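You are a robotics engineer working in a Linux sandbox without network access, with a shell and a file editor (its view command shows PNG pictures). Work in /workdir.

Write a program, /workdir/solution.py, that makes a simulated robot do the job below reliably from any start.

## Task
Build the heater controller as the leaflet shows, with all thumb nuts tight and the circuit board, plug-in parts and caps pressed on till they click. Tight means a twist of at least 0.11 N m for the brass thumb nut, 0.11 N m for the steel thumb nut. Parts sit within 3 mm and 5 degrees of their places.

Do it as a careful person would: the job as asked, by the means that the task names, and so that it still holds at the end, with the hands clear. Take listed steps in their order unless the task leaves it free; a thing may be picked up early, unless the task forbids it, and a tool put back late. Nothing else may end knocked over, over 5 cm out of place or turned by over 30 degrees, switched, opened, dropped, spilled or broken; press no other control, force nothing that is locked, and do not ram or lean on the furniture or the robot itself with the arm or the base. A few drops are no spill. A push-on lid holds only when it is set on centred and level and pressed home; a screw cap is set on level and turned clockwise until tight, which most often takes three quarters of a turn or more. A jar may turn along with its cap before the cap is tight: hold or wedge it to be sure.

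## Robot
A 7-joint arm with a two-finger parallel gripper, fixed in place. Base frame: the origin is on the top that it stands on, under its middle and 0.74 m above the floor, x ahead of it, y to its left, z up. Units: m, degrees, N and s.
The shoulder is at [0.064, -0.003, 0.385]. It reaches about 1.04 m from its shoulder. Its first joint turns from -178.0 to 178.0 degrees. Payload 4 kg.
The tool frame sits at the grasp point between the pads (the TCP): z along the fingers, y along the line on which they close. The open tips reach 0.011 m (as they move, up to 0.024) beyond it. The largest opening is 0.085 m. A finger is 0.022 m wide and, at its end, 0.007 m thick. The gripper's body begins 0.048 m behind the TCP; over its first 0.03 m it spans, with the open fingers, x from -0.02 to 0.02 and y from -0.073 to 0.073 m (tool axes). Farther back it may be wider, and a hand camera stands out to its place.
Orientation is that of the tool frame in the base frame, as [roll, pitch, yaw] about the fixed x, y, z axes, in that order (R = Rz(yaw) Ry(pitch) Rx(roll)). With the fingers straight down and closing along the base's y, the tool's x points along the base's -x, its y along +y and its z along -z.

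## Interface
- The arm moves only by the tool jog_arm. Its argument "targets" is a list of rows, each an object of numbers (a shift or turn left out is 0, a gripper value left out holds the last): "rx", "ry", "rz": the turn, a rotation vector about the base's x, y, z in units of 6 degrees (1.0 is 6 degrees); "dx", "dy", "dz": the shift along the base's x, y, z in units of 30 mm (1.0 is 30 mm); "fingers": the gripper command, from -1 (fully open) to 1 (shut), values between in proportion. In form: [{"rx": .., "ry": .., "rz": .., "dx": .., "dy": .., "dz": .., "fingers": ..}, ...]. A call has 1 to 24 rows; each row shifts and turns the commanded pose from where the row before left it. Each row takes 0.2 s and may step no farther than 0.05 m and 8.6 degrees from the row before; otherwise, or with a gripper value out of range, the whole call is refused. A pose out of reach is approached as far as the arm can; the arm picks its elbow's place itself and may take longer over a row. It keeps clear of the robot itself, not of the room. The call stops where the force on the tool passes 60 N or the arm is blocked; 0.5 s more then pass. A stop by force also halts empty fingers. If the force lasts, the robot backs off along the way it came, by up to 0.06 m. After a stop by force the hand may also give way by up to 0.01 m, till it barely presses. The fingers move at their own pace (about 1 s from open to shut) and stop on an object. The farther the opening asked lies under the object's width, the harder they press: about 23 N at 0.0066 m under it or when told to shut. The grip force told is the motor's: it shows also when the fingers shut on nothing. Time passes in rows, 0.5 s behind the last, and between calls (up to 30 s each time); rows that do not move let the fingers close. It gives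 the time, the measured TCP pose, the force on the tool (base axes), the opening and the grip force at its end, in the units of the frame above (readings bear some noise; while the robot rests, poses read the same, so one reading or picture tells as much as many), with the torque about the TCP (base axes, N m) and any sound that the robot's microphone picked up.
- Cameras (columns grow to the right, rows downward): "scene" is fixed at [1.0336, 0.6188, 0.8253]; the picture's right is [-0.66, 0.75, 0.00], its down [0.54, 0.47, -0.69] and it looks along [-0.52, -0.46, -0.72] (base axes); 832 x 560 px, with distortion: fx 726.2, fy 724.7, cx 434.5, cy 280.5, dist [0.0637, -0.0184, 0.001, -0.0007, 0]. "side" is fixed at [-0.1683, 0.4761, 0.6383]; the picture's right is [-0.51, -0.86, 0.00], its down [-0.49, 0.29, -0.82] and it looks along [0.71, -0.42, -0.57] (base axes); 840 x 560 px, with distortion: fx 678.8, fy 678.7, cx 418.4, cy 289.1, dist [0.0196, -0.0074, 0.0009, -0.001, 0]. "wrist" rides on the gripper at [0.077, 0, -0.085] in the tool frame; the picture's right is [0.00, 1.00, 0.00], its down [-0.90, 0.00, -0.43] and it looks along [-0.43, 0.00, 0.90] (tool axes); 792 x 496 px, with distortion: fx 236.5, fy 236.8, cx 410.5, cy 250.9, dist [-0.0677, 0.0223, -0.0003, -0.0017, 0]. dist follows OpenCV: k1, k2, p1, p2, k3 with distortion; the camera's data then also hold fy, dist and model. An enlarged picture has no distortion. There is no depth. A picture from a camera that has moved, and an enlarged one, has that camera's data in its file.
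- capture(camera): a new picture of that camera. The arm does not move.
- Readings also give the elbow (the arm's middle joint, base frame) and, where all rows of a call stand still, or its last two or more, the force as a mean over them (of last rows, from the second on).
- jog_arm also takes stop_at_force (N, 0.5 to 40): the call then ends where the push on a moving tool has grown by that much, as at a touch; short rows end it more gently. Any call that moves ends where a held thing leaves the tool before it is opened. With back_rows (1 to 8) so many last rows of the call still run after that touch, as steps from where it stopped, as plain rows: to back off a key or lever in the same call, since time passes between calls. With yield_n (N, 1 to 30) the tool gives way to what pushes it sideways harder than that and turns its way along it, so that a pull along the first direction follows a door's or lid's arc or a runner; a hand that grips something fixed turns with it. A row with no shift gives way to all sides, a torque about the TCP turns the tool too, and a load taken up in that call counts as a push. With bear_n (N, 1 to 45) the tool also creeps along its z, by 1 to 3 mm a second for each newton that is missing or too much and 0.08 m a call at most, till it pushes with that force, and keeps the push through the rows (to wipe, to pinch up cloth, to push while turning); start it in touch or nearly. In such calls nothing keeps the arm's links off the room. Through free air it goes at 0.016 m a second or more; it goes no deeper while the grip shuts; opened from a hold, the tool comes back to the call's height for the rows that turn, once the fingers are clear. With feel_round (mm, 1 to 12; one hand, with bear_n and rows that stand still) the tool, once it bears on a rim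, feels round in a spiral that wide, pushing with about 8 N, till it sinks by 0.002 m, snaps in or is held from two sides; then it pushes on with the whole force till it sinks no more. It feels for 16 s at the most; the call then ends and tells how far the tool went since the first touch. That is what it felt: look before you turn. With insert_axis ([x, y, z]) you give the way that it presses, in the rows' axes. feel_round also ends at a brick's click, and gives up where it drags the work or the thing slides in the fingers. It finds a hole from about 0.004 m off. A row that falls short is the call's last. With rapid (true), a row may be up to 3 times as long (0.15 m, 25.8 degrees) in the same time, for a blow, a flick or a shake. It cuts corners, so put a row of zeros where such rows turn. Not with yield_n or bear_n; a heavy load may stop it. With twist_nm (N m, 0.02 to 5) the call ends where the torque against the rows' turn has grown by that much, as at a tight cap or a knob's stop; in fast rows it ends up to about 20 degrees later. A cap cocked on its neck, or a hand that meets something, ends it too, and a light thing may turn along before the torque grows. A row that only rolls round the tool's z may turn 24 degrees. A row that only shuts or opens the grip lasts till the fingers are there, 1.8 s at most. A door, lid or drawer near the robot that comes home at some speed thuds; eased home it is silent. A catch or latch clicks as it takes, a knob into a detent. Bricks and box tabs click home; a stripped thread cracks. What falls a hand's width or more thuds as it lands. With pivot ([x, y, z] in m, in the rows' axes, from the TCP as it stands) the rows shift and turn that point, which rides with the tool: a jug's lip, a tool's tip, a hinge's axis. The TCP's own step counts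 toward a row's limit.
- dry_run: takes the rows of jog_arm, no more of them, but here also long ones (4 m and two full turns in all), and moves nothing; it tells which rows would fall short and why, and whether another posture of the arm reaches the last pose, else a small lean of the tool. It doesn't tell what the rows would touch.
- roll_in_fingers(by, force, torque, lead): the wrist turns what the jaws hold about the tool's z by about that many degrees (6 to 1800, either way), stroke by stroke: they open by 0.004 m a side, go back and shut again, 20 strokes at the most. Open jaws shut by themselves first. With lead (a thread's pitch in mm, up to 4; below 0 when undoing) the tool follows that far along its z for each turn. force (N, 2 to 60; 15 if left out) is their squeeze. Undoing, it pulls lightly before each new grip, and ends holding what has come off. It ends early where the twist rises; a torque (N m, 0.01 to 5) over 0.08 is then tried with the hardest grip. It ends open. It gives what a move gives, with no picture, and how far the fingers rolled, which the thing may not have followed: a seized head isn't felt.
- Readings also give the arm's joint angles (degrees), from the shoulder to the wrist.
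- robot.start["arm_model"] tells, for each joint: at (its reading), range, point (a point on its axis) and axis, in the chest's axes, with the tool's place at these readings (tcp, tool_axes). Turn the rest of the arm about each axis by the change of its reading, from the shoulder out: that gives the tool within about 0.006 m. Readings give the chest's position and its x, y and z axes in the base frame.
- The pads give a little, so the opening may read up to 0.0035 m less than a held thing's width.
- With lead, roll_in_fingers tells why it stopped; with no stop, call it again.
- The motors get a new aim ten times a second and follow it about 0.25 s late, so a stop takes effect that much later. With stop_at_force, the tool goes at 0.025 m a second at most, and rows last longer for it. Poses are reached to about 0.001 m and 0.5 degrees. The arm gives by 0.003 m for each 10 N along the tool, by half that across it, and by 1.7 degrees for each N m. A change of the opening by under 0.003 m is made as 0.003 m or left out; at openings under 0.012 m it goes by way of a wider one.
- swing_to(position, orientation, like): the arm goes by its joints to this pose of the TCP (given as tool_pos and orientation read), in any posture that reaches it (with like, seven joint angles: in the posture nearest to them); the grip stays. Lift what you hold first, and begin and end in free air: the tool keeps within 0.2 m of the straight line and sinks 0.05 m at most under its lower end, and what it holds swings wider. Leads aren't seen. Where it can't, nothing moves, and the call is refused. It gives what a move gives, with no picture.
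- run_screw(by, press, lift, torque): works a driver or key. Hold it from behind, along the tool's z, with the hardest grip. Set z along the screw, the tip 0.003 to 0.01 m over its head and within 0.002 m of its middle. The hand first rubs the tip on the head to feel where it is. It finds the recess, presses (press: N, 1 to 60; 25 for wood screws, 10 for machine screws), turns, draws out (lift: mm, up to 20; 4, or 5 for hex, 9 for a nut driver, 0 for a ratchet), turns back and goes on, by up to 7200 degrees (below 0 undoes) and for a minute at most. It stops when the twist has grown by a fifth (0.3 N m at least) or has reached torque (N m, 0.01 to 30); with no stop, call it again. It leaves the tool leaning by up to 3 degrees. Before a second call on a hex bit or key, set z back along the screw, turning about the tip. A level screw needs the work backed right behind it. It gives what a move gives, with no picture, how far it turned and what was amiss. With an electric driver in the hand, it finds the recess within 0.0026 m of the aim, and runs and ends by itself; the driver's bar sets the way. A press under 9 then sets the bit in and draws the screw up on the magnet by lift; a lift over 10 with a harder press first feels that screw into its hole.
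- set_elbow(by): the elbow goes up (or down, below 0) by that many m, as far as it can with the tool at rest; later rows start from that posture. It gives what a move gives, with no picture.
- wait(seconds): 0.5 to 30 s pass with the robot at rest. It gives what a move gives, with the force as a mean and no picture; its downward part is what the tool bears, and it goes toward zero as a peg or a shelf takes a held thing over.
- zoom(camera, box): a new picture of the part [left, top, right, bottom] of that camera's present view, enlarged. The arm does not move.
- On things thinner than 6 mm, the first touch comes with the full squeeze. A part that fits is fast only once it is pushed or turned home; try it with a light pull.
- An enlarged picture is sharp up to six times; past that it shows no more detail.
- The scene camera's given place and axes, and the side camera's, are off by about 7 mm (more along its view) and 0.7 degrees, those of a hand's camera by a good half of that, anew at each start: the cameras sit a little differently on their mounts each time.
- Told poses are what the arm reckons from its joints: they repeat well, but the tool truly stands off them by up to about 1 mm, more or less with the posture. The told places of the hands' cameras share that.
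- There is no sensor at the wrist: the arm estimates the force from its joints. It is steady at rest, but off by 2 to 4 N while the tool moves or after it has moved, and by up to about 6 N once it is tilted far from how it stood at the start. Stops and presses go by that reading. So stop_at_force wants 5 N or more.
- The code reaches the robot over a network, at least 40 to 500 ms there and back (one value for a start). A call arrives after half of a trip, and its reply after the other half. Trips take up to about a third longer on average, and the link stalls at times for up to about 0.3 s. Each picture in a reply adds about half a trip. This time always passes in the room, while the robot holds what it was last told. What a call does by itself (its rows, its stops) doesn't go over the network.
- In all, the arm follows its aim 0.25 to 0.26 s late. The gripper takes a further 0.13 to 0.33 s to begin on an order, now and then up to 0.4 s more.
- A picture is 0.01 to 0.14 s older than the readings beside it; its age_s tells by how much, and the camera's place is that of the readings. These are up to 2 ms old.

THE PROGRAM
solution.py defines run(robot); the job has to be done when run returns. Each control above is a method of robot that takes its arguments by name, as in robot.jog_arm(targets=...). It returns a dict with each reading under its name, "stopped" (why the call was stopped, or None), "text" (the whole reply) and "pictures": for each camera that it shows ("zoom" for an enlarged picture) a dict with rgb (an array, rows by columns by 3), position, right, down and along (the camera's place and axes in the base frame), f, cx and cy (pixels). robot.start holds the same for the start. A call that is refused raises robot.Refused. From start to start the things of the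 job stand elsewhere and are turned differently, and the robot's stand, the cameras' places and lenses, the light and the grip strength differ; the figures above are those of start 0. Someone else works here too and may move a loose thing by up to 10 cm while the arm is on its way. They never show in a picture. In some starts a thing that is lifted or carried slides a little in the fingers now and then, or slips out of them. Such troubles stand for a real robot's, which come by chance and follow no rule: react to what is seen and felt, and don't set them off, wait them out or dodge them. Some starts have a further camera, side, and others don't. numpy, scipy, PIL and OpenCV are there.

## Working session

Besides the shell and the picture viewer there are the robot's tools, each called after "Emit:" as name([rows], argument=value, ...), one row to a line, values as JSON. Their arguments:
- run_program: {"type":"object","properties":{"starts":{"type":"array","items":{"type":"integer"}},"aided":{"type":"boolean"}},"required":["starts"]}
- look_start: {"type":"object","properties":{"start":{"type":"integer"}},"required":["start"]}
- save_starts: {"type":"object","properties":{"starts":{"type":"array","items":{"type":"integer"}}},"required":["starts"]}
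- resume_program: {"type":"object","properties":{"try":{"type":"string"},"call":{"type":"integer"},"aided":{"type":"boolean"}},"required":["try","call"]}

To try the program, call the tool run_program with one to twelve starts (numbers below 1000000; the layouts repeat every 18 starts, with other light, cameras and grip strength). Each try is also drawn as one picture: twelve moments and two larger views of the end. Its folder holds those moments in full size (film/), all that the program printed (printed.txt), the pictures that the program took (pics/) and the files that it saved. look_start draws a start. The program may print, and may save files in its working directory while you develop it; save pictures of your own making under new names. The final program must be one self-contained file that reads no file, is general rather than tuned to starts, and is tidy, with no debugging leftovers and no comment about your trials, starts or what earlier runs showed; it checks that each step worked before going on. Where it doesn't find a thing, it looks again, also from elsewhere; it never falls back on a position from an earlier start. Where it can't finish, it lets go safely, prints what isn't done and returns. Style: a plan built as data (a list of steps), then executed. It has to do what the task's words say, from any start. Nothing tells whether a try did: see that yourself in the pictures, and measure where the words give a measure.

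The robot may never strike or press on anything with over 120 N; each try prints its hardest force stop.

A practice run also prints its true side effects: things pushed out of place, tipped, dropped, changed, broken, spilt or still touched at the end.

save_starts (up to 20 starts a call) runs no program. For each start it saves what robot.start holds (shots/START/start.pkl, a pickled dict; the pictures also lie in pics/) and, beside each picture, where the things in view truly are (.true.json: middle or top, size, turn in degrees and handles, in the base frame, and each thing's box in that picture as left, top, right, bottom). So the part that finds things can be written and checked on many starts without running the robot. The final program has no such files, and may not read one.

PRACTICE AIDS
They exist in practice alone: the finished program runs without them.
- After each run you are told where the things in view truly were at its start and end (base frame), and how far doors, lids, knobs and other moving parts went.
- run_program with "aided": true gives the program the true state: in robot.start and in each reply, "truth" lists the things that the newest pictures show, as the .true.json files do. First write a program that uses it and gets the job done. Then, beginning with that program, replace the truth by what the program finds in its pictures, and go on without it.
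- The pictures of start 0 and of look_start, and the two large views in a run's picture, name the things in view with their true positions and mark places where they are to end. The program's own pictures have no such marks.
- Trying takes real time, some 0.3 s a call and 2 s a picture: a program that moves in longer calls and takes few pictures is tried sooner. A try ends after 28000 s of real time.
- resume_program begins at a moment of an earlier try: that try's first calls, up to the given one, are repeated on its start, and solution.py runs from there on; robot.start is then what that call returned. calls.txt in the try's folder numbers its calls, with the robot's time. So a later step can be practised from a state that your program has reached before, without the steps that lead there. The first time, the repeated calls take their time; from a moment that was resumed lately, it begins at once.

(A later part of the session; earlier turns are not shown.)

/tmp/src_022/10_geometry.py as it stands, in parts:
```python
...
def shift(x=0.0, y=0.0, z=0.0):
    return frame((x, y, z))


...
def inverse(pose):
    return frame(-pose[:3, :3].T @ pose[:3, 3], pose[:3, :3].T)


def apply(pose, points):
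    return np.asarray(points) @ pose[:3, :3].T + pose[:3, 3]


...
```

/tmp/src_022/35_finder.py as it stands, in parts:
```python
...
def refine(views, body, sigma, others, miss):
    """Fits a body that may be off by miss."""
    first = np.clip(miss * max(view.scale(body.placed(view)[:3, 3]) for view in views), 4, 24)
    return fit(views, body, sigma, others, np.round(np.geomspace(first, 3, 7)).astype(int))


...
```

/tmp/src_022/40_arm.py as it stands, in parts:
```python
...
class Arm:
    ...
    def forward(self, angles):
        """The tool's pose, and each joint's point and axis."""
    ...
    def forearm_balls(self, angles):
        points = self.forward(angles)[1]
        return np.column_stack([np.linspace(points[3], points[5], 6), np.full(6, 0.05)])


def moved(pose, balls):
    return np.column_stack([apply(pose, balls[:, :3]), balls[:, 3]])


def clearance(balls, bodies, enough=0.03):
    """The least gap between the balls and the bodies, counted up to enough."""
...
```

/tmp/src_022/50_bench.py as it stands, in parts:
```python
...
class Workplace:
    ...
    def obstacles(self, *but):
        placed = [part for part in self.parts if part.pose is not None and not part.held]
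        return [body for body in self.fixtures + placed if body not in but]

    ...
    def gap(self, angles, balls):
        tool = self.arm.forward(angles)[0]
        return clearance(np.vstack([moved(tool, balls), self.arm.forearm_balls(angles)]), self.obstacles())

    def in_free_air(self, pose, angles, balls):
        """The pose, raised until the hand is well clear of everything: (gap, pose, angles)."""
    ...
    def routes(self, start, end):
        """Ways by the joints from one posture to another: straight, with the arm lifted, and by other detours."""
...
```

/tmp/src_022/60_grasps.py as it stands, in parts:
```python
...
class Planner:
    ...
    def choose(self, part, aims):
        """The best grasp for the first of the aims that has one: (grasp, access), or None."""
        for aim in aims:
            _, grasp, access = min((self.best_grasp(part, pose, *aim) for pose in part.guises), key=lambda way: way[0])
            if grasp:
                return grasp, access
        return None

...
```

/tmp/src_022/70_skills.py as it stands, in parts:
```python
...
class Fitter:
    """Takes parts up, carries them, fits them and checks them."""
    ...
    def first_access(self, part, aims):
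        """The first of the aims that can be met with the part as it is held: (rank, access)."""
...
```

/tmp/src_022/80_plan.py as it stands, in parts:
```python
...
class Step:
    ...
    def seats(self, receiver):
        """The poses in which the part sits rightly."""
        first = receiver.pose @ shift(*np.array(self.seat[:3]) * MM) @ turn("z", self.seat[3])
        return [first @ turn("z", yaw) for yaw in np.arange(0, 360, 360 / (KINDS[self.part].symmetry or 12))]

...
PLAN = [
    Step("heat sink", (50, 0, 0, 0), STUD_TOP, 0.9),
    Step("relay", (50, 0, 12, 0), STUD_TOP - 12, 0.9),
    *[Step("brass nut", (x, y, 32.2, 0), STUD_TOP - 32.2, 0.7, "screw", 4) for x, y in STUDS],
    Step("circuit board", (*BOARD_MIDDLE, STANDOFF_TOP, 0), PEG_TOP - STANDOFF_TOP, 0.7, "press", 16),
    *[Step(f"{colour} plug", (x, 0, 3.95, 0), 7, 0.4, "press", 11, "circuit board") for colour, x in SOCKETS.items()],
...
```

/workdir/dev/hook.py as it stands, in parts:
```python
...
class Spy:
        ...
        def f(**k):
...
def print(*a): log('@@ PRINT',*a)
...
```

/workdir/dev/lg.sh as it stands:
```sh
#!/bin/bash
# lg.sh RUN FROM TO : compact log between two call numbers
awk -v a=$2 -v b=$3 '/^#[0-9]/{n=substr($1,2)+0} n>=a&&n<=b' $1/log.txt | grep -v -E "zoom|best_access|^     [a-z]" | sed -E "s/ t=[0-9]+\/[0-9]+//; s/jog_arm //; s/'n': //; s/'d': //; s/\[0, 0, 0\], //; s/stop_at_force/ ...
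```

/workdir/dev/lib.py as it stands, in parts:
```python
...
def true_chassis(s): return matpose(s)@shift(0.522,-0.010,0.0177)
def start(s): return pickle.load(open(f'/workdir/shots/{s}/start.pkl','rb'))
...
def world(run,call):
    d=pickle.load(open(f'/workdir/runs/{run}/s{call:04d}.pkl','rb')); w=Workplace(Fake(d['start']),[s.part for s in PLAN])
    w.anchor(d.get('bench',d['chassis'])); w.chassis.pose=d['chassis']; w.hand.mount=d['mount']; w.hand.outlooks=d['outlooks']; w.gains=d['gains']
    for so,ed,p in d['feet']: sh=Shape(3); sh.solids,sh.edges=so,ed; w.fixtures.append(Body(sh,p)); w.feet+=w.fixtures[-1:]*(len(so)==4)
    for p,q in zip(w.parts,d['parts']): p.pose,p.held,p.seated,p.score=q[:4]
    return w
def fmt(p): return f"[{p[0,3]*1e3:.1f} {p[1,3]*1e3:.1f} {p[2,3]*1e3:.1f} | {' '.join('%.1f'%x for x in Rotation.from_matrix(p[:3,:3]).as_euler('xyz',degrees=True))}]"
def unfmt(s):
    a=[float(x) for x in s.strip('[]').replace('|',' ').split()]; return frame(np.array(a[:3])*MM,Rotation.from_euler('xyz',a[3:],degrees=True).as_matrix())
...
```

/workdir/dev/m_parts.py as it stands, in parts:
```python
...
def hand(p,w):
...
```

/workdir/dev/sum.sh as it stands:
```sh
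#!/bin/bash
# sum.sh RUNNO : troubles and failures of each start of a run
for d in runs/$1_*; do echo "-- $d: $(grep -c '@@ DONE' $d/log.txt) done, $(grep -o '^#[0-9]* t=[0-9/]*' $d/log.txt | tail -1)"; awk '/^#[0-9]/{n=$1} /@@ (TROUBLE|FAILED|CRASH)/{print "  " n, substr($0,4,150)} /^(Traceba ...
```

View /tmp/o.png

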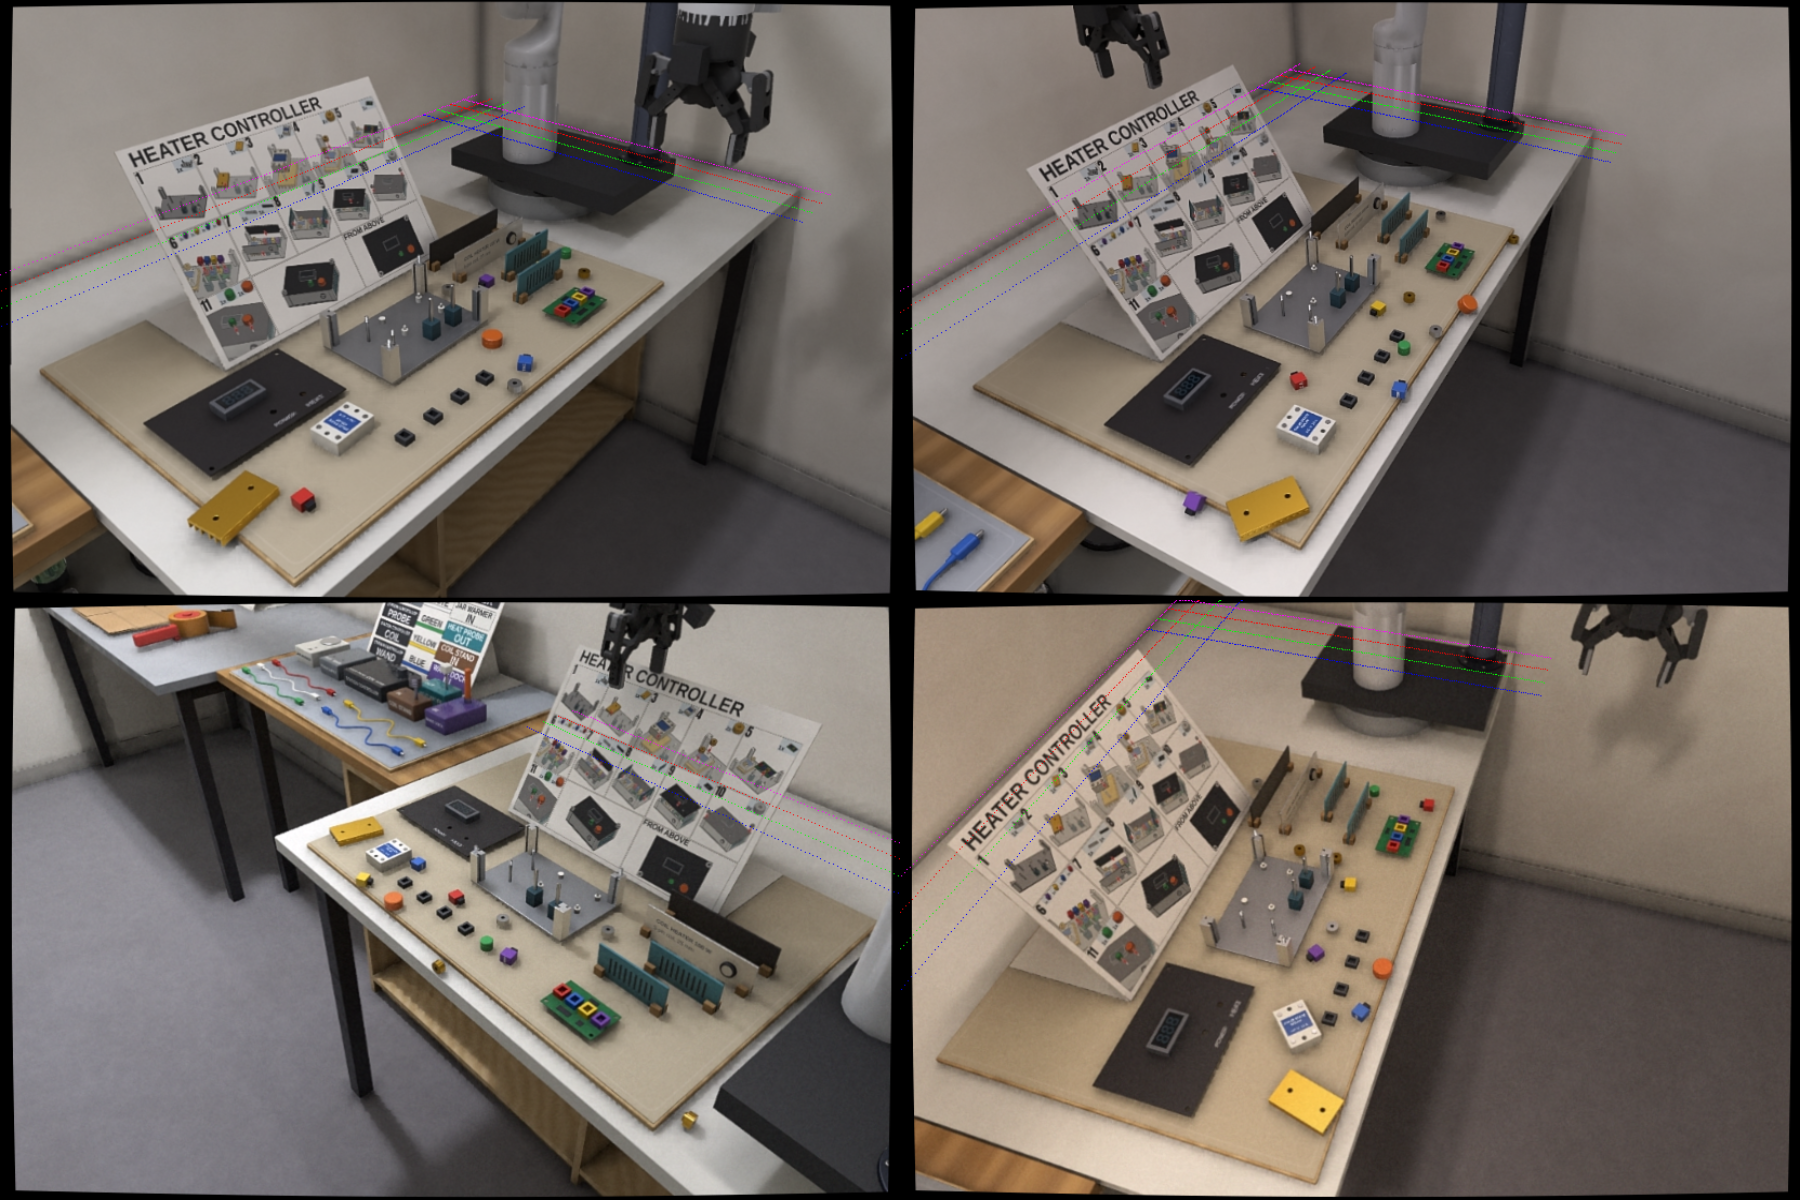

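```bash
cd /workdir; export OMP_NUM_THREADS=1 OPENBLAS_NUM_THREADS=1; cat dev/ev.sh; dev/ev.sh 023_start10 900 1130 170 | head -70; python3 - <<'E'
exec(open('dev/lib.py').read())
for s in range(18):
    st=start(s); ch=true_chassis(s)
    print(s,[np.round(apply(inverse(ch),st['pictures'][n]['position'])*1e3).tolist() for n in ('scene','side')],np.round(apply(inverse(ch),st['tool_pos'])*1e3))
E
```

```text
#!/bin/bash
# ev.sh RUN FROM TO : events only
awk -v a=$2 -v b=$3 '/^#[0-9]/{n=substr($1,2)+0} n>=a&&n<=b&&/^(==|@@)/&&!/PRINT/{k=$0; if(k!=last) print n, $0; last=k}' runs/$1/log.txt | grep -v -E "best_grasp.*cost inf" | sed -E 's/([0-9]\.[0-9])[0-9]+([] ])/\1\2/g; s/ (silver|black|vent) panel//; s/== //' | cut -c1-${4:-150}
906 take 14s 
908 see_held 1s 0.8 [-5.7 -24.7 20.7 | -90.0 -29.7 -0.1]
909 set_down RAISED Trouble the arm was stopped on its way (stopped in row 4: the held thing left the tool; the commanded pose is now the measured one)
909 @@ TROUBLE the arm was stopped on its way (stopped in row 4: the held thing left the tool; the commanded pose is now the measured one)
921 inspect 10s False 0.2 [-347.6 -189.8 5.2 | 92.3 -4.4 86.1] lean 92 or False
931 sifted  0s 
931 sifted  0s [-354.9 -192.0 -1.9 | 91.2 -2.0 78.3] [-352.0 -192.9 7.7 | 117.1 -3.5 77.8] [-353.9 -192.1 2.1 | 113.9 -2.3 78.2]
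946 inspect 20s True 0.6 [-354.2 -191.0 -1.2 | 92.1 -1.9 78.4] lean 92 or False
961 on_end 33s 126 126 126 126 126 126 126 126 129 129 129 129 129 129 129 129
961 best_grasp 35s cost 207.3 tilt 90 w 49.5 open 61.5 gcost 19.2 [-10.3 18.9 24.7 | 90.0 0.0 30.0]
979 take 12s 
981 see_held 1s 0.8 [-0.8 -24.7 23.8 | -90.0 -29.7 -0.3]
981 set_down RAISED NoWay there is no clear way for the arm
981 @@ TROUBLE there is no clear way for the arm
985 see_held 1s 0.8 [-0.9 -24.7 23.7 | -90.1 -29.6 -0.4]
989 set_down 6s [-354.4 -190.8 -1.0 | 91.8 -2.1 78.3]
1008 inspect 17s True 0.7 [-354.8 -192.0 -1.4 | 92.5 -2.3 78.3] lean 93 or False
1023 on_end 25s 126 126 126 126 126 126 126 126 129 129 129 129 129 129 129 129
1023 best_grasp 27s cost 215.4 tilt 90 w 49.5 open 61.5 gcost 20.1 [-8.7 19.8 24.7 | 90.0 0.0 25.0]
1035 take 13s 
1037 see_held 1s 0.8 [0.0 -24.8 23.5 | -89.7 -25.0 -0.8]
1037 set_down RAISED NoWay there is no clear way for the arm
1037 @@ TROUBLE there is no clear way for the arm
1038 on_end 32s 126 126 126 126 126 126 126 126 129 129 129 129 129 129 129 129
1038 set_down RAISED NoWay there is no clear way for the arm
1038 @@ TROUBLE there is no clear way for the arm
1042 see_held 1s 0.8 [0.0 -24.8 23.5 | -89.9 -25.1 -0.8]
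1046 set_down 5s [-354.2 -190.9 -1.2 | 92.1 -2.5 78.4]
1064 inspect 15s True 0.6 [-355.0 -190.6 -1.5 | 92.4 -1.9 78.7] lean 92 or False
1079 on_end 18s 126 126 126 126 126 126 126 126 129 129 129 129 129 129 129 129
1079 best_grasp 19s cost 218.4 tilt 90 w 49.5 open 61.5 gcost 21.7 [-30.9 20.5 24.7 | 90.0 0.0 20.0]
1091 take 11s 
1093 see_held 1s 0.8 [21.1 -25.6 31.5 | -89.4 -21.4 -1.7]
1093 set_down RAISED NoWay there is no clear way for the arm
1093 @@ TROUBLE there is no clear way for the arm
1094 on_end 29s 126 126 126 126 126 126 126 126 129 129 129 129 129 129 129 129
1094 set_down RAISED NoWay there is no clear way for the arm
1094 @@ TROUBLE there is no clear way for the arm
1098 see_held 1s 0.8 [20.8 -25.7 31.6 | -89.7 -21.5 -1.8]
1102 set_down 6s [-354.5 -190.5 -1.3 | 92.0 -2.1 78.6]
1120 inspect 15s True 0.8 [-355.2 -190.7 -1.8 | 89.6 -1.9 78.9] lean 90 or False
0 [[512.0, 629.0, 808.0], [-690.0, 486.0, 621.0]] [-177.  437.  280.]
1 [[-547.0, 454.0, 790.0], [509.0, 563.0, 789.0]] [-36. -35. 317.]
2 [[631.0, 541.0, 633.0], [1209.0, 904.0, 950.0]] [-328.  215.  265.]
3 [[34.0, 310.0, 1066.0], [774.0, 499.0, 1121.0]] [-222.  300.  349.]
4 [[-557.0, 618.0, 638.0], [651.0, 439.0, 637.0]] [  42. -209.  272.]
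5 [[606.0, 618.0, 592.0], [-678.0, 472.0, 592.0]] [-186.  287.  283.]
6 [[557.0, 597.0, 670.0], [-641.0, 444.0, 670.0]] [-12. -54. 349.]
7 [[693.0, 463.0, 648.0], [-622.0, 498.0, 648.0]] [ -27. -314.  294.]
8 [[-668.0, 463.0, 676.0], [548.0, 681.0, 642.0]] [ 18. -98. 257.]
9 [[-543.0, 493.0, 799.0], [549.0, 497.0, 799.0]] [-106.  -77.  243.]
10 [[548.0, 434.0, 786.0], [-556.0, 607.0, 662.0]] [-150.  256.  262.]
11 [[-499.0, 565.0, 776.0], [691.0, 497.0, 681.0]] [-26.  63. 333.]
12 [[583.0, 496.0, 773.0], [-469.0, 526.0, 830.0]] [-60.  78. 346.]
13 [[-520.0, 387.0, 848.0], [840.0, 430.0, 1040.0]] [ -4.   1. 276.]
14 [[134.0, 62.0, 1045.0], [759.0, 655.0, 1011.0]] [-139.  245.  252.]
15 [[-463.0, 428.0, 892.0], [894.0, 641.0, 846.0]] [  15. -223.  276.]
16 [[-662.0, 531.0, 678.0], [622.0, 663.0, 678.0]] [-66. 124. 247.]
17 [[577.0, 327.0, 804.0], [-532.0, 396.0, 804.0]] [-257.  405.  326.]
```

```bash
cd /workdir; dev/sum.sh 023 | cut -c1-900
```

```text
-- runs/023_start10: 18 done, #1943 t=5179/3703
  #58 TROUBLE heat sink the heat sink has slipped out
  #111 TROUBLE relay the arm was stopped on its way (None)
  #561 TROUBLE purple plug the arm was stopped on its way (the held thing left the tool; the commanded pose is now the measured one)
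  #712 TROUBLE black panel the arm was stopped on its way (None)
  #860 TROUBLE black panel the arm was stopped on its way (the held thing left the tool; the commanded pose is now the measured one)
  #909 TROUBLE black panel the arm was stopped on its way (stopped in row 4: the held thing left the tool; the commanded pose is now the measured one)
  #981 TROUBLE black panel there is no clear way for the arm
  #1037 TROUBLE black panel there is no clear way for the arm
  #1038 TROUBLE black panel there is no clear way for the arm
  #1093 TROUBLE black panel there is no clear way for the arm
  #1094 TROUBLE black panel there is no clear way for the arm
  #1344 TROUBLE vent panel the arm was stopped on its way (None)
  #1519 TROUBLE vent panel the arm was stopped on its way (None)
  #1667 TROUBLE lid the lid has slipped out
  #1906 TROUBLE orange cap the orange cap has slipped out
-- runs/023_start11: 3 done, #1244 t=3100/2407
  #59 TROUBLE heat sink the arm was stopped on its way (None)
  #266 TROUBLE brass nut the arm was stopped on its way (None)
  #486 TROUBLE brass nut the brass nut is no longer where it was
  #596 TROUBLE brass nut the brass nut was not found
  #685 TROUBLE brass nut the brass nut was not found
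  #789 TROUBLE brass nut the brass nut was not gripped
  #884 TROUBLE brass nut the brass nut was not found
  #968 TROUBLE brass nut the brass nut was not found
  #1052 TROUBLE brass nut the brass nut was not found
  #1146 TROUBLE brass nut the brass nut was not found
  #1241 TROUBLE brass nut the brass nut was not found
  #1242 FAILED brass nut None 1720s
-- runs/023_start12: 18 done, #1031 t=2582/2088
  #256 TROUBLE red plug the red plug has slipped out
  #389 TROUBLE blue plug the blue plug has slipped out
  #399 TROUBLE blue plug the blue plug is no longer where it was
  #576 TROUBLE purple plug the purple plug has slipped out
-- runs/023_start13: 18 done, #1429 t=4138/3122
  #99 TROUBLE relay the arm was stopped on its way (None)
  #766 TROUBLE vent panel the arm was stopped on its way (None)
  #855 TROUBLE vent panel the arm was stopped on its way (the arm was blocked (forearm on something outside); the commanded pose is now the measured one)
  #858 TROUBLE vent panel the arm was stopped on its way (the force on the tool passed its limit at 60 N (the readings are from after the stop); the commande
  #861 TROUBLE vent panel the arm was stopped on its way (the arm was blocked; the commanded pose is now the measured one)
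  #1088 TROUBLE lid the arm was stopped on its way (None)
  #1305 TROUBLE orange cap the arm was stopped on its way (None)
-- runs/023_start14: 18 done, #1277 t=3587/2558
  #131 TROUBLE brass nut the arm was stopped on its way (the held thing left the tool; the commanded pose is now the measured one)
  #588 TROUBLE silver panel the arm was stopped on its way (None)
  #878 TROUBLE steel nut the arm was stopped on its way (None)
  #905 TROUBLE steel nut the steel nut was not gripped
  #918 TROUBLE steel nut the steel nut was not gripped
  #931 TROUBLE steel nut the steel nut was not gripped
  #944 TROUBLE steel nut the steel nut was not gripped
  #957 TROUBLE steel nut the steel nut was not gripped
  #970 TROUBLE steel nut the steel nut was not gripped
-- runs/023_start15: 10 done, #1858 t=4606/4242
  #60 TROUBLE heat sink the heat sink has slipped out
  #207 TROUBLE brass nut the arm was stopped on its way (None)
  #748 TROUBLE black panel the arm was stopped on its way (None)
  #867 TROUBLE black panel there is no way to take the black panel
  #975 TROUBLE black panel there is no way to take the black panel
  #1082 TROUBLE black panel there is no way to take the black panel
  #1240 TROUBLE black panel there is no way to take the black panel
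  #1347 TROUBLE black panel there is no way to take the black panel
  #1533 TROUBLE black panel there is no way to take the black panel
  #1639 TROUBLE black panel there is no way to take the black panel
  #1747 TROUBLE black panel there is no way to take the black panel
  #1855 TROUBLE black panel there is no way to take the black panel
  #1856 FAILED black panel [-48.52 -64.17 -1.28 | 90.93 -2.06 0.00] 2878s
-- runs/023_start16: 18 done, #1348 t=3503/3072
  #120 TROUBLE relay the arm was stopped on its way (None)
  #325 TROUBLE red plug the arm was stopped on its way (the held thing left the tool; the commanded pose is now the measured one)
  #477 TROUBLE yellow plug the yellow plug has slipped out
  #595 TROUBLE purple plug the arm was stopped on its way (the held thing left the tool; the commanded pose is now the measured one)
  #826 TROUBLE vent panel the arm was stopped on its way (None)
  #876 TROUBLE vent panel the vent panel was not gripped
  #910 TROUBLE vent panel the vent panel was not gripped
  #960 TROUBLE vent panel the vent panel was not gripped
-- runs/023_start17: 18 done, #1280 t=3152/2469
  #177 TROUBLE brass nut the brass nut has slipped out
  #214 TROUBLE brass nut the arm was stopped on its way (the held thing left the tool; the commanded pose is now the measured one)
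  #243 TROUBLE brass nut the brass nut has slipped out
  #259 TROUBLE brass nut the brass nut has slipped out
  #327 TROUBLE brass nut the brass nut was not gripped
  #955 TROUBLE lid the arm was stopped on its way (None)
  #1064 TROUBLE steel nut the steel nut has slipped out
  #1096 TROUBLE steel nut the steel nut was not gripped
```

```bash
cd /workdir; cat dev/t_route.py; cat dev/t_replan.py; dev/lg.sh runs/023_start10 975 983 200 | cut -c1-220;  dev/lg.sh runs/023_start10 1120 1175 200 | grep -v "best_grasp.*inf" | cut -c1-170 | tail -42; ls runs/023_start10/s*.pkl
```

```text
exec(open('/workdir/dev/lib.py').read())
CASES={'0':('021_start0',633,'[-163.3 11.3 -1.1 | 75.3 -2.6 13.0]'),'3':('021_start3',604,'[-101.5 28.5 35.5 | 124.9 -8.3 2.1]'),'8':('021_start8',611,'[-99.8 30.7 35.5 | 125.6 -8.8 -0.8]')}
def setjoints(w,q,width):
    h=w.hand; h.reply=dict(h.reply,**{'joint angles':np.degrees(q).tolist(),'width':width,'stopped':None}); h.tool=h.aim=w.arm.forward(q)[0]
for key in sys.argv[1:]:
    run,call,p=CASES[key]; w=world(run,call); f=Fitter(w); B=w.bench.pose
    part=[x for x in w.parts if x.name=='silver panel'][0]; step=[s for s in PLAN if s.part==part.name][0]
    part.pose=B@unfmt(p); part.oriented=False
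    fn=f'/tmp/route{key}.pkl'
    t=time.time()
    aims=f.planner.aims(part,step,step.seats(w.chassis))
    if os.path.exists(fn): grasp,access,stands=pickle.load(open(fn,'rb')); aims[1]=(aims[1][0],lambda g:stands)
    else:
        grasp,access=f.planner.choose(part,aims); pickle.dump((grasp,access,aims[1][1](None)),open(fn,'wb'))
    print(key,'grasp',fmt(grasp.pose),time.time()-t)
    tool=access.place@grasp.pose; q=w.arm.refine(tool,access.angles)
    part.pose,part.held=inverse(grasp.pose),True; f.grasp=grasp; f.origin=access
    up=shift(z=B[2,3]+0.085-apply(tool,part.corners)[:,2].min())@tool; q=w.arm.refine(up,q); setjoints(w,q,grasp.width)
    rank,acc=f.first_access(part,aims)
    goal=shift(z=0.04)@acc.place@grasp.pose; e=w.arm.refine(goal,acc.angles)
    print(' rank',rank,fmt(inverse(B)@acc.place),'tool',fmt(inverse(B)@goal)); print(' from',np.degrees(q).round(),'to',np.degrees(e).round())
    balls=w.balls(grasp.width)
    a=w.in_free_air(w.hand.aim,q,balls); b=w.in_free_air(goal,e,balls); print(' gaps',a[0],b[0],(b[1]-goal)[2,3])
    for k,route in enumerate(w.routes(a[2],b[2])):
        path=np.vstack([np.linspace(x,y,12) for x,y in zip(route,route[1:])]); g=[w.gap(x,balls) for x in path]
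        if 5<k<12:
            i=int(np.argmin(g)); T=w.arm.forward(path[i])[0]
            who=min(w.obstacles(),key=lambda o:clearance(np.vstack([moved(T,balls),w.arm.forearm_balls(path[i])]),[o]))
            print('  ',k,len(route),round(min(g)*1e3,1),i,len(path),getattr(who,'name',None) or w.fixtures.index(who),fmt(inverse(B)@T))
    print(' routes',k+1)
import sys; sys.path.insert(0,'/workdir/dev')
from lib import *
for i in sys.argv[1:]:
    d,c,name,pose=pickle.load(open(f'/tmp/fallen{i}.pkl','rb')); w=world(d,c)
    k=[j for j,p in enumerate(w.parts) if p.name==name and not p.seated][0]; part,step=w.parts[k],PLAN[k]; part.pose=pose; part.held=False
    for p in w.parts[:9]:
        if not p.seated: p.pose=None
    part.oriented=not part.kind.mark or int(i) in (3,5,10,13)
    pl=Planner(w); t=time.time(); seats=step.seats(w.chassis); aims=pl.aims(part,step,seats); ch=pl.choose(part,aims)
    B=inverse(w.bench.pose); msg=f'{i} {d} {name} or={part.oriented} lean {lean(pose):.0f} {time.time()-t:.0f}s '
    if not ch:
        try: tool,_,pull=pl.way_out(part); msg+=f'NONE; way out {fmt(B@tool)} {np.round(pull@w.bench.pose[:3,:3]*1e3)}'
        except Trouble as e: msg+='NONE; no way out'
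        print(msg, 'stands',[round(c) for c,_ in aims[1][1](None)],flush=True); continue
    g,a=ch; part.pose,part.held=inverse(g.pose),True
    f=Fitter(w); f.planner=pl; f.grasp=g; f.origin=a; rank,acc=f.first_access(part,aims)
    print(msg+f'w {g.width*1e3:.0f} cost {a.cost:.0f} tool {fmt(B@a.place@g.pose)} -> rank {rank} cost {acc.cost:.0f} place {fmt(B@acc.place)} tool {fmt(B@acc.place@g.pose)}','stands',[round(c) for c,_ in aims[1][1](None)][:6] if rank else '',flush=True)
#975 {6, [0.0, 0.0, -70.0]} -> [-335.1 -230.1 54.4] F=[-0.6, 0.8, 0.4] w=62.1
   fit[take] body 0.83 moved [-0.01 0.29 0.17 | -0.16 -0.36 -0.17] at [-354.45 -190.86 -1.08 | 91.82 -2.16 78.30]
#977 {3, [9.42, 7.71, -19.26]} -> [-333.7 -218.5 34.6] F=[-2.4, 0.0, 0.8] w=62.1
#978 {saf: 12, 5, [9.48, 6.9, -18.61]} -> [-332.3 -207.0 16.7] F=[-2.0, 0.5, 1.7] w=62.1
#979 {1, w: 0.0} -> [-331.2 -208.1 18.8] F=[-0.2, -2.6, 6.1] w=49.6
== take black panel 12s
#980 {saf: 9, 19, [0.0, 0.0, 92.28]} -> [-332.1 -207.2 109.3] F=[0.0, -1.6, -0.7] w=49.6
== see_held black panel 1s 0.87 [-0.88 -24.78 23.88 | -90.03 -29.77 -0.38]
== set_down black panel RAISED NoWay there is no clear way for the arm
@@ PRINT Trouble: there is no clear way for the arm.
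@@ TROUBLE black panel there is no clear way for the arm
#982 {saf: 9, 5, [0.0, 0.0, 25.0]} -> [-332.5 -207.1 134.7] F=[-0.6, 1.5, -1.8] w=49.6
#983 swing_to {err: 4.3} -> [-331.8 -208.4 128.4] F=[0.2, 0.7, -0.6] w=49.6
== on_end black panel 22s 126 126 126 126 126 126 126 126 129 129 129 129 129 129 129 129
== best_grasp black panel 24s cost 198.3 tilt 90 w 49.5 open 61.5 gcost 19.2 [-34.18 18.97 24.75 | 90.00 0.00 30.00]
#1136 {1, w: 61.5} -> [-235.8 -97.6 116.9] F=[-1.0, -0.1, 1.4] w=61.2
#1137 swing_to {err: 6.8} -> [-235.3 -97.3 296.3] F=[-2.2, -1.2, -0.2] w=61.2
#1138 swing_to {err: 4.2} -> [-256.4 -128.0 283.7] F=[-0.2, 0.9, 1.5] w=61.2
#1139 swing_to {err: 3.7} -> [-278.4 -159.3 271.2] F=[0.9, 1.0, 0.6] w=61.2
#1140 swing_to {err: 3.1} -> [-299.3 -190.7 258.5] F=[1.1, -1.3, 2.2] w=61.2
#1141 swing_to {err: 2.4} -> [-321.2 -221.6 246.0] F=[-0.1, -0.5, 3.5] w=61.2
#1142 swing_to {err: 0.4} -> [-342.3 -253.4 233.4] F=[-0.2, 1.6, 2.1] w=61.2
#1143 swing_to {err: 1.1} -> [-342.0 -252.8 53.4] F=[-0.5, -0.1, 0.1] w=61.2
   fit[take] body 0.93 moved [-0.04 -0.31 -0.01 | 0.00 0.05 -0.12] at [-355.08 -191.01 -1.81 | 89.64 -1.91 78.83]
#1145 {3, [10.08, 6.4, -19.5]} -> [-339.9 -241.8 34.7] F=[1.0, -0.5, 1.5] w=61.2
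#1146 {saf: 12, 5, [9.75, 6.34, -18.67]} -> [-337.7 -230.3 15.9] F=[-0.4, 0.6, 2.4] w=61.2
#1147 {1, w: 0.0} -> [-338.0 -230.9 17.3] F=[-0.5, -1.4, 5.0] w=49.6
== take black panel 11s
#1148 {saf: 9, 19, [0.0, 0.0, 91.45]} -> [-337.6 -229.9 107.4] F=[-1.6, -0.3, -0.8] w=49.6
== see_held black panel 1s 0.87 [20.06 -25.29 35.04 | -89.19 -29.88 -1.07]
#1150 {4, [0.0, 0.0, 40.0]} -> [-337.9 -229.8 147.8] F=[-0.8, 0.6, 0.2] w=49.6
#1151 swing_to {err: 5.1} -> [-337.5 -229.6 327.3] F=[-0.8, 0.1, -0.5] w=49.6
#1152 swing_to {err: 2.4} -> [-328.4 -192.9 329.0] F=[0.4, 0.9, -0.9] w=49.6
#1153 swing_to {err: 2.4} -> [-319.2 -155.7 330.5] F=[-0.1, 0.2, 1.3] w=49.6
#1154 swing_to {err: 0.6} -> [-310.1 -119.0 331.8] F=[-2.2, -0.5, -1.4] w=49.6
#1155 swing_to {err: 1.1} -> [-310.3 -118.6 152.2] F=[-0.2, -0.1, -0.4] w=49.6
== see_held black panel 1s 0.88 [19.90 -25.33 35.20 | -88.93 -29.98 -1.14]
#1157 {2, [-0.12, -0.23, -19.99]} -> [-309.9 -118.9 132.2] F=[2.2, -0.2, 0.2] w=49.6
#1158 {saf: 7, 7, [0.0, 0.0, -20.7]} -> [-310.6 -118.9 126.4] F=[2.0, -1.6, 0.0] w=49.6 stopped in row 4: TOUCH
#1159 {1, [0.28, -0.24, 6.24]} -> [-310.3 -119.1 132.5] F=[2.4, -0.8, -0.7] w=49.6
#1160 {saf: 7, 7, [0.0, 0.0, -20.7]} -> [-310.6 -118.4 112.9] F=[0.8, -0.5, 4.5] w=49.6
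#1161 {1, w: 61.5} -> [-310.2 -119.4 111.9] F=[1.2, 0.0, 1.6] w=61.5
#1162 {4, [-27.07, -28.07, 22.47]} -> [-309.8 -158.0 134.3] F=[1.8, 0.9, -0.4] w=61.5
== set_down black panel 12s [-285.75 -98.03 77.32 | -18.65 89.89 161.40]
#1163 {1, w: 85.0} -> [-309.8 -158.4 134.5] F=[1.7, 1.0, -0.5] w=85.3
#1164 {6, [0.0, 0.0, 70.0]} -> [-309.4 -158.5 205.3] F=[-0.3, 1.0, 0.9] w=85.3
#1165 swing_to {err: 2.3} -> [-309.4 -158.0 384.9] F=[0.9, -1.0, 1.1] w=85.3
#1166 swing_to {err: 1.7} -> [-294.3 -143.0 378.3] F=[0.5, 0.7, 0.3] w=85.3
#1167 swing_to {err: 1.5} -> [-280.3 -127.9 371.6] F=[-0.3, -0.5, 0.1] w=85.3
#1168 swing_to {err: 0.3} -> [-266.2 -112.5 365.6] F=[1.2, -0.8, 0.9] w=85.3
#1169 swing_to {err: 5.5} -> [-251.7 -98.0 359.5] F=[-0.1, -1.9, 0.9] w=85.3
#1170 swing_to {err: 1.7} -> [-251.5 -98.2 179.2] F=[0.1, -1.9, 0.1] w=85.3
#1172 swing_to {err: 0.3} -> [-256.1 -41.6 197.5] F=[-0.8, -0.1, 0.3] w=85.3
#1173 swing_to {err: 0.4} -> [-296.7 -15.6 160.9] F=[1.4, -1.7, 0.9] w=85.3
#1175 {1, w: 85.0} -> [-296.7 -15.5 160.9] F=[1.4, -1.7, 0.9] w=85.3
runs/023_start10/s0042.pkl
runs/023_start10/s0095.pkl
runs/023_start10/s0153.pkl
runs/023_start10/s0197.pkl
runs/023_start10/s0262.pkl
runs/023_start10/s0296.pkl
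runs/023_start10/s0386.pkl
runs/023_start10/s0462.pkl
runs/023_start10/s0525.pkl
runs/023_start10/s0642.pkl
runs/023_start10/s0693.pkl
runs/023_start10/s1326.pkl
runs/023_start10/s1501.pkl
runs/023_start10/s1652.pkl
runs/023_start10/s1701.pkl
runs/023_start10/s1760.pkl
runs/023_start10/s1831.pkl
runs/023_start10/s1890.pkl
```

```bash
cd /workdir; export OMP_NUM_THREADS=1 OPENBLAS_NUM_THREADS=1; cat > dev/t_route2.py <<'E'
exec(open('/workdir/dev/lib.py').read())
def setjoints(w,q,width):
    h=w.hand; h.reply=dict(h.reply,**{'joint angles':np.degrees(q).tolist(),'width':width,'stopped':None}); h.tool=h.aim=w.arm.forward(q)[0]
w=world('023_start10',693); f=Fitter(w); B=w.bench.pose
part=[x for x in w.parts if x.name=='black panel'][0]; step=[s for s in PLAN if s.part==part.name][0]
part.pose=B@unfmt('[-354.2 -191.0 -1.2 | 92.1 -1.9 78.4]'); part.oriented=False
fn='/tmp/route10.pkl'; t=time.time()
aims=f.planner.aims(part,step,step.seats(w.chassis))
if os.path.exists(fn): grasp,access,stands=pickle.load(open(fn,'rb')); aims[1]=(aims[1][0],lambda g:stands)
else:
    grasp,access=f.planner.choose(part,aims); pickle.dump((grasp,access,aims[1][1](None)),open(fn,'wb'))
print('grasp',fmt(grasp.pose),time.time()-t)
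tool=access.place@grasp.pose; q=w.arm.refine(tool,access.angles)
part.pose,part.held=inverse(grasp.pose),True; f.grasp=grasp; f.origin=access
up=shift(z=B[2,3]+0.085-apply(tool,part.corners)[:,2].min())@tool; q=w.arm.refine(up,q); setjoints(w,q,grasp.width)
rank,acc=f.first_access(part,aims)
goal=shift(z=0.04)@acc.place@grasp.pose; e=w.arm.refine(goal,acc.angles)
print(' rank',rank,fmt(inverse(B)@acc.place),'tool',fmt(inverse(B)@goal)); print(' from',np.degrees(q).round(),'to',np.degrees(e).round())
balls=w.balls(grasp.width)
a=w.in_free_air(w.hand.aim,q,balls); b=w.in_free_air(goal,e,balls); print(' gaps',a[0],b[0],(b[1]-goal)[2,3])
for k,route in enumerate(w.routes(a[2],b[2])):
    path=np.vstack([np.linspace(x,y,12) for x,y in zip(route,route[1:])]); g=[w.gap(x,balls) for x in path]
    if k<14 or min(g)>0.01:
        i=int(np.argmin(g)); T=w.arm.forward(path[i])[0]
        who=min(w.obstacles(),key=lambda o:clearance(np.vstack([moved(T,balls),w.arm.forearm_balls(path[i])]),[o]))
        print('  ',k,len(route),round(min(g)*1e3,1),i,len(path),getattr(who,'name',None) or w.fixtures.index(who),fmt(inverse(B)@T))
print(' routes',k+1)
E
python3 dev/t_route2.py | head -40
```

```text
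grasp [-10.4 19.0 24.8 | 90.0 0.0 30.0] 15.158776998519897
 rank 1 [-335.3 -44.0 77.4 | 175.5 90.0 175.7] tool [-310.6 -25.0 127.7 | -179.9 60.0 90.3]
 from [-109.   41.    2.  135.  148.  -36.   -5.] to [ 19.  57.   1. 118.  25.  64.   4.]
 gaps 0.03 0.026014710597940797 0.0
   0 4 -50.7 11 36 3 [-127.3 -213.4 67.6 | 171.9 -3.0 82.8]
   1 5 -50.8 10 48 3 [-150.2 -245.5 128.4 | 167.3 -8.9 83.4]
   2 5 -44.2 9 48 3 [-146.6 -260.7 167.3 | 162.8 -7.7 84.2]
   3 7 -51.5 22 72 3 [-134.7 -255.5 158.5 | 163.0 -6.8 84.0]
   4 7 -14.9 22 72 3 [-103.3 -275.8 248.1 | 151.4 -0.8 84.8]
   5 7 0.2 15 72 3 [-218.5 -304.2 321.3 | 150.8 3.2 85.3]
   6 8 -13.4 9 84 3 [-209.1 -252.2 234.9 | -177.8 -31.8 76.9]
   7 7 -32.9 35 72 3 [-36.7 -303.3 192.4 | 148.7 12.8 53.8]
   8 7 -46.2 19 72 3 [111.6 -247.0 154.6 | 148.6 -2.8 88.2]
   9 7 -53.2 21 72 3 [-154.1 -132.6 -14.9 | -174.9 -25.7 69.1]
   10 7 -10.6 17 72 3 [-86.3 -249.2 281.5 | 150.0 4.0 128.4]
   11 7 -51.1 35 72 3 [39.9 -346.5 161.4 | 146.5 30.8 67.1]
   12 7 -14.5 41 72 3 [55.4 -304.0 232.2 | 138.7 7.5 49.3]
   13 7 -37.8 18 72 3 [-157.3 -117.3 111.4 | 150.8 -32.8 114.3]
 routes 44
```

```bash
cd /workdir; dev/lg.sh runs/023_start16 826 965 200 | grep -v "best_grasp.*inf" | grep -E "^==|@@ T|saf|w: 0.0|fit\[take" | cut -c1-190 | head -50; echo; dev/lg.sh runs/023_start17 259 345 200 | grep -v "best_grasp.*inf" | grep -E "^==|@@ T|saf|w: 0.0|fit\[take" | cut -c1-190 | head -40;  dev/lg.sh runs/023_start17 1064 1115 200 | grep -v "best_grasp.*inf" | grep -E "^==|@@ T|saf|w: 0.0|fit\[take" | cut -c1-190 | head -40
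```

```text
#826 {1, w: 0.0} -> [-185.7 4.0 131.5] F=[-0.9, -1.2, 1.0] w=0.0
@@ TROUBLE vent panel the arm was stopped on its way (None)
== inspect vent panel 7s False 0.00 [-191.44 1.18 -25.74 | -20.47 3.48 51.38] lean 21 or True
== sifted  0s
== sifted  0s [-205.28 15.04 13.15 | 112.71 0.61 52.08]
== inspect vent panel 9s True 0.81 [-205.59 15.14 12.91 | 111.38 0.19 52.18] lean 111 or True
== on_end vent panel 117s 124 124 124 124 124 124 124 124 124 124 124 124 127 127 127 127 127 127 127 127 136 136 136 136 137 137 137 137 140 140 140 140
== best_grasp vent panel 125s cost 254.5 tilt 90 w 49.5 open 61.5 gcost 20.0 [27.50 20.25 24.75 | 90.00 0.00 0.00]
== best_grasp vent panel 5s cost 254.5 tilt 90 w 49.5 open 61.5 gcost 20.0 [27.50 -20.25 24.75 | -90.00 0.00 0.00]
   fit[take] body 0.81 moved [0.36 -0.19 -0.10 | -0.03 0.12 0.03] at [-168.86 -13.37 -5.24 | -68.54 0.28 52.21]
#872 {saf: 12, 5, [-6.41, 4.85, -20.48]} -> [-164.2 18.0 23.5] F=[-0.7, -1.3, 3.3] w=61.2
#873 {1, w: 0.0} -> [-163.7 18.0 26.3] F=[1.5, -1.6, 9.2] w=0.0
== take vent panel RAISED Trouble the vent panel was not gripped
@@ TROUBLE vent panel the vent panel was not gripped
== inspect vent panel 4s True 0.81 [-166.37 -12.68 -5.18 | -69.78 0.00 59.72] lean 70 or True
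== on_end vent panel 125s 124 124 124 124 124 124 124 124 124 124 124 124 127 127 127 127 127 127 127 127 136 136 136 136 137 137 137 137 140 140 140 140
== best_grasp vent panel 129s cost 250.9 tilt 90 w 49.5 open 61.5 gcost 20.0 [41.25 -20.25 24.75 | -90.00 0.00 0.00]
== best_grasp vent panel 2s cost 250.9 tilt 90 w 49.5 open 61.5 gcost 20.0 [41.25 20.25 24.75 | 90.00 0.00 0.00]
   fit[take] body 0.89 moved [0.41 0.03 -0.07 | -0.16 0.40 0.15] at [-206.07 10.77 11.86 | 110.49 0.34 59.87]
#907 {saf: 12, 5, [-6.71, 3.76, -20.61]} -> [-158.4 31.3 23.2] F=[-0.2, -2.1, 4.3] w=61.6
#908 {1, w: 0.0} -> [-159.1 31.7 22.5] F=[-1.0, -0.2, 3.4] w=0.0
== take vent panel RAISED Trouble the vent panel was not gripped
@@ TROUBLE vent panel the vent panel was not gripped
== inspect vent panel 4s False 0.11 [-201.25 5.38 13.93 | 107.80 -3.09 64.55] lean 108 or True
== sifted  0s
== sifted  0s [-211.41 -1.74 14.52 | 114.74 0.23 83.65] [-214.98 -1.13 -9.68 | 83.04 -2.06 83.61] [-211.31 1.40 9.29 | 64.33 8.07 85.35]
== inspect vent panel 7s True 0.85 [-212.45 -1.94 12.74 | 111.40 -0.11 83.70] lean 111 or True
== on_end vent panel 75s 124 124 124 124 124 124 124 124 124 124 124 124 127 127 127 127 127 127 127 127 136 136 136 136 137 137 137 137 140 140 140 140
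== best_grasp vent panel 78s cost 253.9 tilt 90 w 49.5 open 61.5 gcost 20.0 [41.25 20.25 24.75 | 90.00 0.00 0.00]
== best_grasp vent panel 2s cost 253.9 tilt 90 w 49.5 open 61.5 gcost 20.0 [41.25 -20.25 24.75 | -90.00 0.00 0.00]
   fit[take] body 0.88 moved [0.52 0.20 -0.11 | -0.38 0.08 0.13] at [-166.11 -6.75 -5.44 | -68.57 0.27 83.84]
#956 {saf: 12, 5, [-7.99, 0.76, -20.48]} -> [-175.5 35.9 22.9] F=[0.4, -1.6, 3.6] w=61.6
#957 {1, w: 0.0} -> [-177.0 36.9 24.1] F=[0.5, -0.1, 6.4] w=0.0
== take vent panel RAISED Trouble the vent panel was not gripped
@@ TROUBLE vent panel the vent panel was not gripped

#259 {saf: 9, 19, [0.0, 0.0, 91.11]} -> [77.6 131.9 30.7] F=[0.7, -0.9, 0.3] w=0.0 stopped in row 3: the held thing left the tool
== see_held brass nut RAISED Trouble the brass nut has slipped out
@@ TROUBLE brass nut the brass nut has slipped out
== inspect brass nut 5s True 0.83 [86.52 107.40 5.73 | 178.59 0.59 -6.81] lean 178 or True
== best_grasp brass nut 7s cost 107.2 tilt 140 w 18.0 open 30.0 gcost 22.9 [-10.98 2.94 -15.51 | -0.00 40.00 -15.00]
   fit[take] body 0.91 moved [-0.03 -0.92 0.00 | 0.01 -0.04 0.01] at [86.49 106.48 5.74 | 178.60 0.54 -6.80]
#274 {saf: 12, 5, [13.79, 1.62, -17.07]} -> [75.2 104.9 21.3] F=[-2.0, -0.1, 0.7] w=29.7
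#275 {1, w: 0.0} -> [75.6 105.1 21.5] F=[-2.0, 0.3, -0.9] w=17.8
== take brass nut 12s
#276 {saf: 9, 19, [0.0, 0.0, 91.54]} -> [75.7 105.1 112.7] F=[-0.2, -0.8, 0.3] w=17.8
== see_held brass nut 1s 0.85 [-1.95 0.10 18.96 | -12.08 -37.96 19.16]
== see_held brass nut 1s 0.85 [-1.86 0.11 18.84 | -12.00 -37.77 19.11]
#282 {saf: 7, 7, [0.0, 0.0, -20.7]} -> [76.1 105.2 21.5] F=[-0.5, -1.2, 4.2] w=17.8
== set_down brass nut 5s [86.49 106.48 5.74 | 178.60 0.54 -6.80]
== inspect brass nut 7s True 0.90 [86.86 106.24 5.92 | -179.73 0.11 -2.58] lean 180 or True
== best_grasp brass nut 7s cost 105.4 tilt 150 w 18.0 open 30.0 gcost 21.5 [3.09 -11.55 -14.90 | 0.00 -30.00 -75.00]
   fit[take] body 0.71 moved [0.07 0.67 -0.00 | 0.01 0.11 -0.12] at [86.93 106.91 5.91 | -179.73 0.22 -2.71]
#300 {saf: 12, 5, [-3.42, -10.38, -19.09]} -> [91.0 117.7 20.3] F=[-1.6, -0.4, 1.4] w=30.1
#301 {1, w: 0.0} -> [90.2 118.0 20.8] F=[-0.4, -0.3, 1.2] w=16.8
== take brass nut 9s
#302 {saf: 9, 19, [0.0, 0.0, 91.18]} -> [90.9 118.1 112.0] F=[2.2, -0.7, -0.4] w=16.8
== see_held brass nut 1s 0.57 [-3.31 0.13 18.73 | 26.96 6.93 76.66]
== see_held brass nut 1s 0.56 [-3.37 0.12 18.86 | 26.96 6.94 76.67]
#307 {saf: 7, 7, [0.0, 0.0, -20.7]} -> [90.4 118.6 21.2] F=[0.6, -1.8, 3.5] w=16.8
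== set_down brass nut 6s [86.93 106.91 5.91 | -179.73 0.22 -2.71]
== inspect brass nut 6s True 0.85 [86.88 107.03 5.43 | 178.96 1.14 -6.59] lean 178 or True
== best_grasp brass nut 7s cost 113.3 tilt 120 w 18.0 open 25.0 gcost 26.2 [-4.32 -16.13 -12.15 | 0.00 -60.00 -105.00]
   fit[take] body 0.66 moved [0.26 -0.34 0.13 | 0.05 0.03 -0.03] at [87.14 106.69 5.56 | 179.00 1.17 -6.61]
#324 {saf: 12, 5, [2.52, -19.01, -10.78]} -> [84.6 123.7 17.6] F=[0.5, 0.7, 2.5] w=24.8
#325 {1, w: 0.0} -> [84.6 123.6 17.5] F=[1.7, -1.4, 3.4] w=0.0
== take brass nut RAISED Trouble the brass nut was not gripped
@@ TROUBLE brass nut the brass nut was not gripped
== inspect brass nut 6s True 0.83 [88.77 95.97 5.36 | 178.71 1.42 -4.49] lean 178 or True
== best_grasp brass nut 6s cost 108.7 tilt 130 w 18.0 open 25.0 gcost 25.3 [-13.82 3.70 -14.07 | -0.00 50.00 -15.00]
   fit[take] body 0.84 moved [-0.22 -0.75 0.01 | 0.03 -0.11 -0.00] at [88.56 95.22 5.36 | 178.75 1.31 -4.49]
#344 {saf: 12, 5, [16.22, 2.78, -14.6]} -> [75.0 93.4 19.8] F=[-2.5, -0.4, -2.0] w=24.8
#345 {1, w: 0.0} -> [74.9 93.4 19.8] F=[-2.8, -1.4, -1.2] w=16.8
== take brass nut 10s
#1064 {saf: 9, 19, [0.0, 0.0, 91.31]} -> [-251.6 -132.4 77.6] F=[0.8, 0.4, -1.0] w=0.0 stopped in row 12: the held thing left the tool
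== see_held steel nut RAISED Trouble the steel nut has slipped out
@@ TROUBLE steel nut the steel nut has slipped out
== inspect steel nut 10s True 0.81 [-267.19 -146.97 2.54 | -76.88 85.07 -34.32] lean 89 or True
== best_grasp steel nut 13s cost 130.2 tilt 35 w 18.0 open 22.0 gcost 26.4 [-19.04 5.10 23.88 | 180.00 35.00 165.00]
   fit[take] body 0.71 moved [-0.20 0.76 -0.00 | 0.10 -0.11 0.18] at [-267.39 -146.22 2.54 | -75.15 85.03 -32.42]
#1093 {saf: 12, 5, [-10.14, -15.19, -12.27]} -> [-255.0 -125.2 21.9] F=[-0.2, -2.1, 2.9] w=22.0
#1094 {1, w: 0.0} -> [-254.6 -125.0 21.6] F=[-0.5, -1.3, 3.1] w=0.0
== take steel nut RAISED Trouble the steel nut was not gripped
@@ TROUBLE steel nut the steel nut was not gripped
== inspect steel nut 13s True 0.67 [-270.51 -140.74 1.60 | 43.70 88.46 -28.88] lean 89 or True
== best_grasp steel nut 4s cost 36.0 tilt 85 w 18.0 open 30.0 gcost 0.2 [-19.81 -0.00 9.38 | 180.00 85.00 180.00]
```

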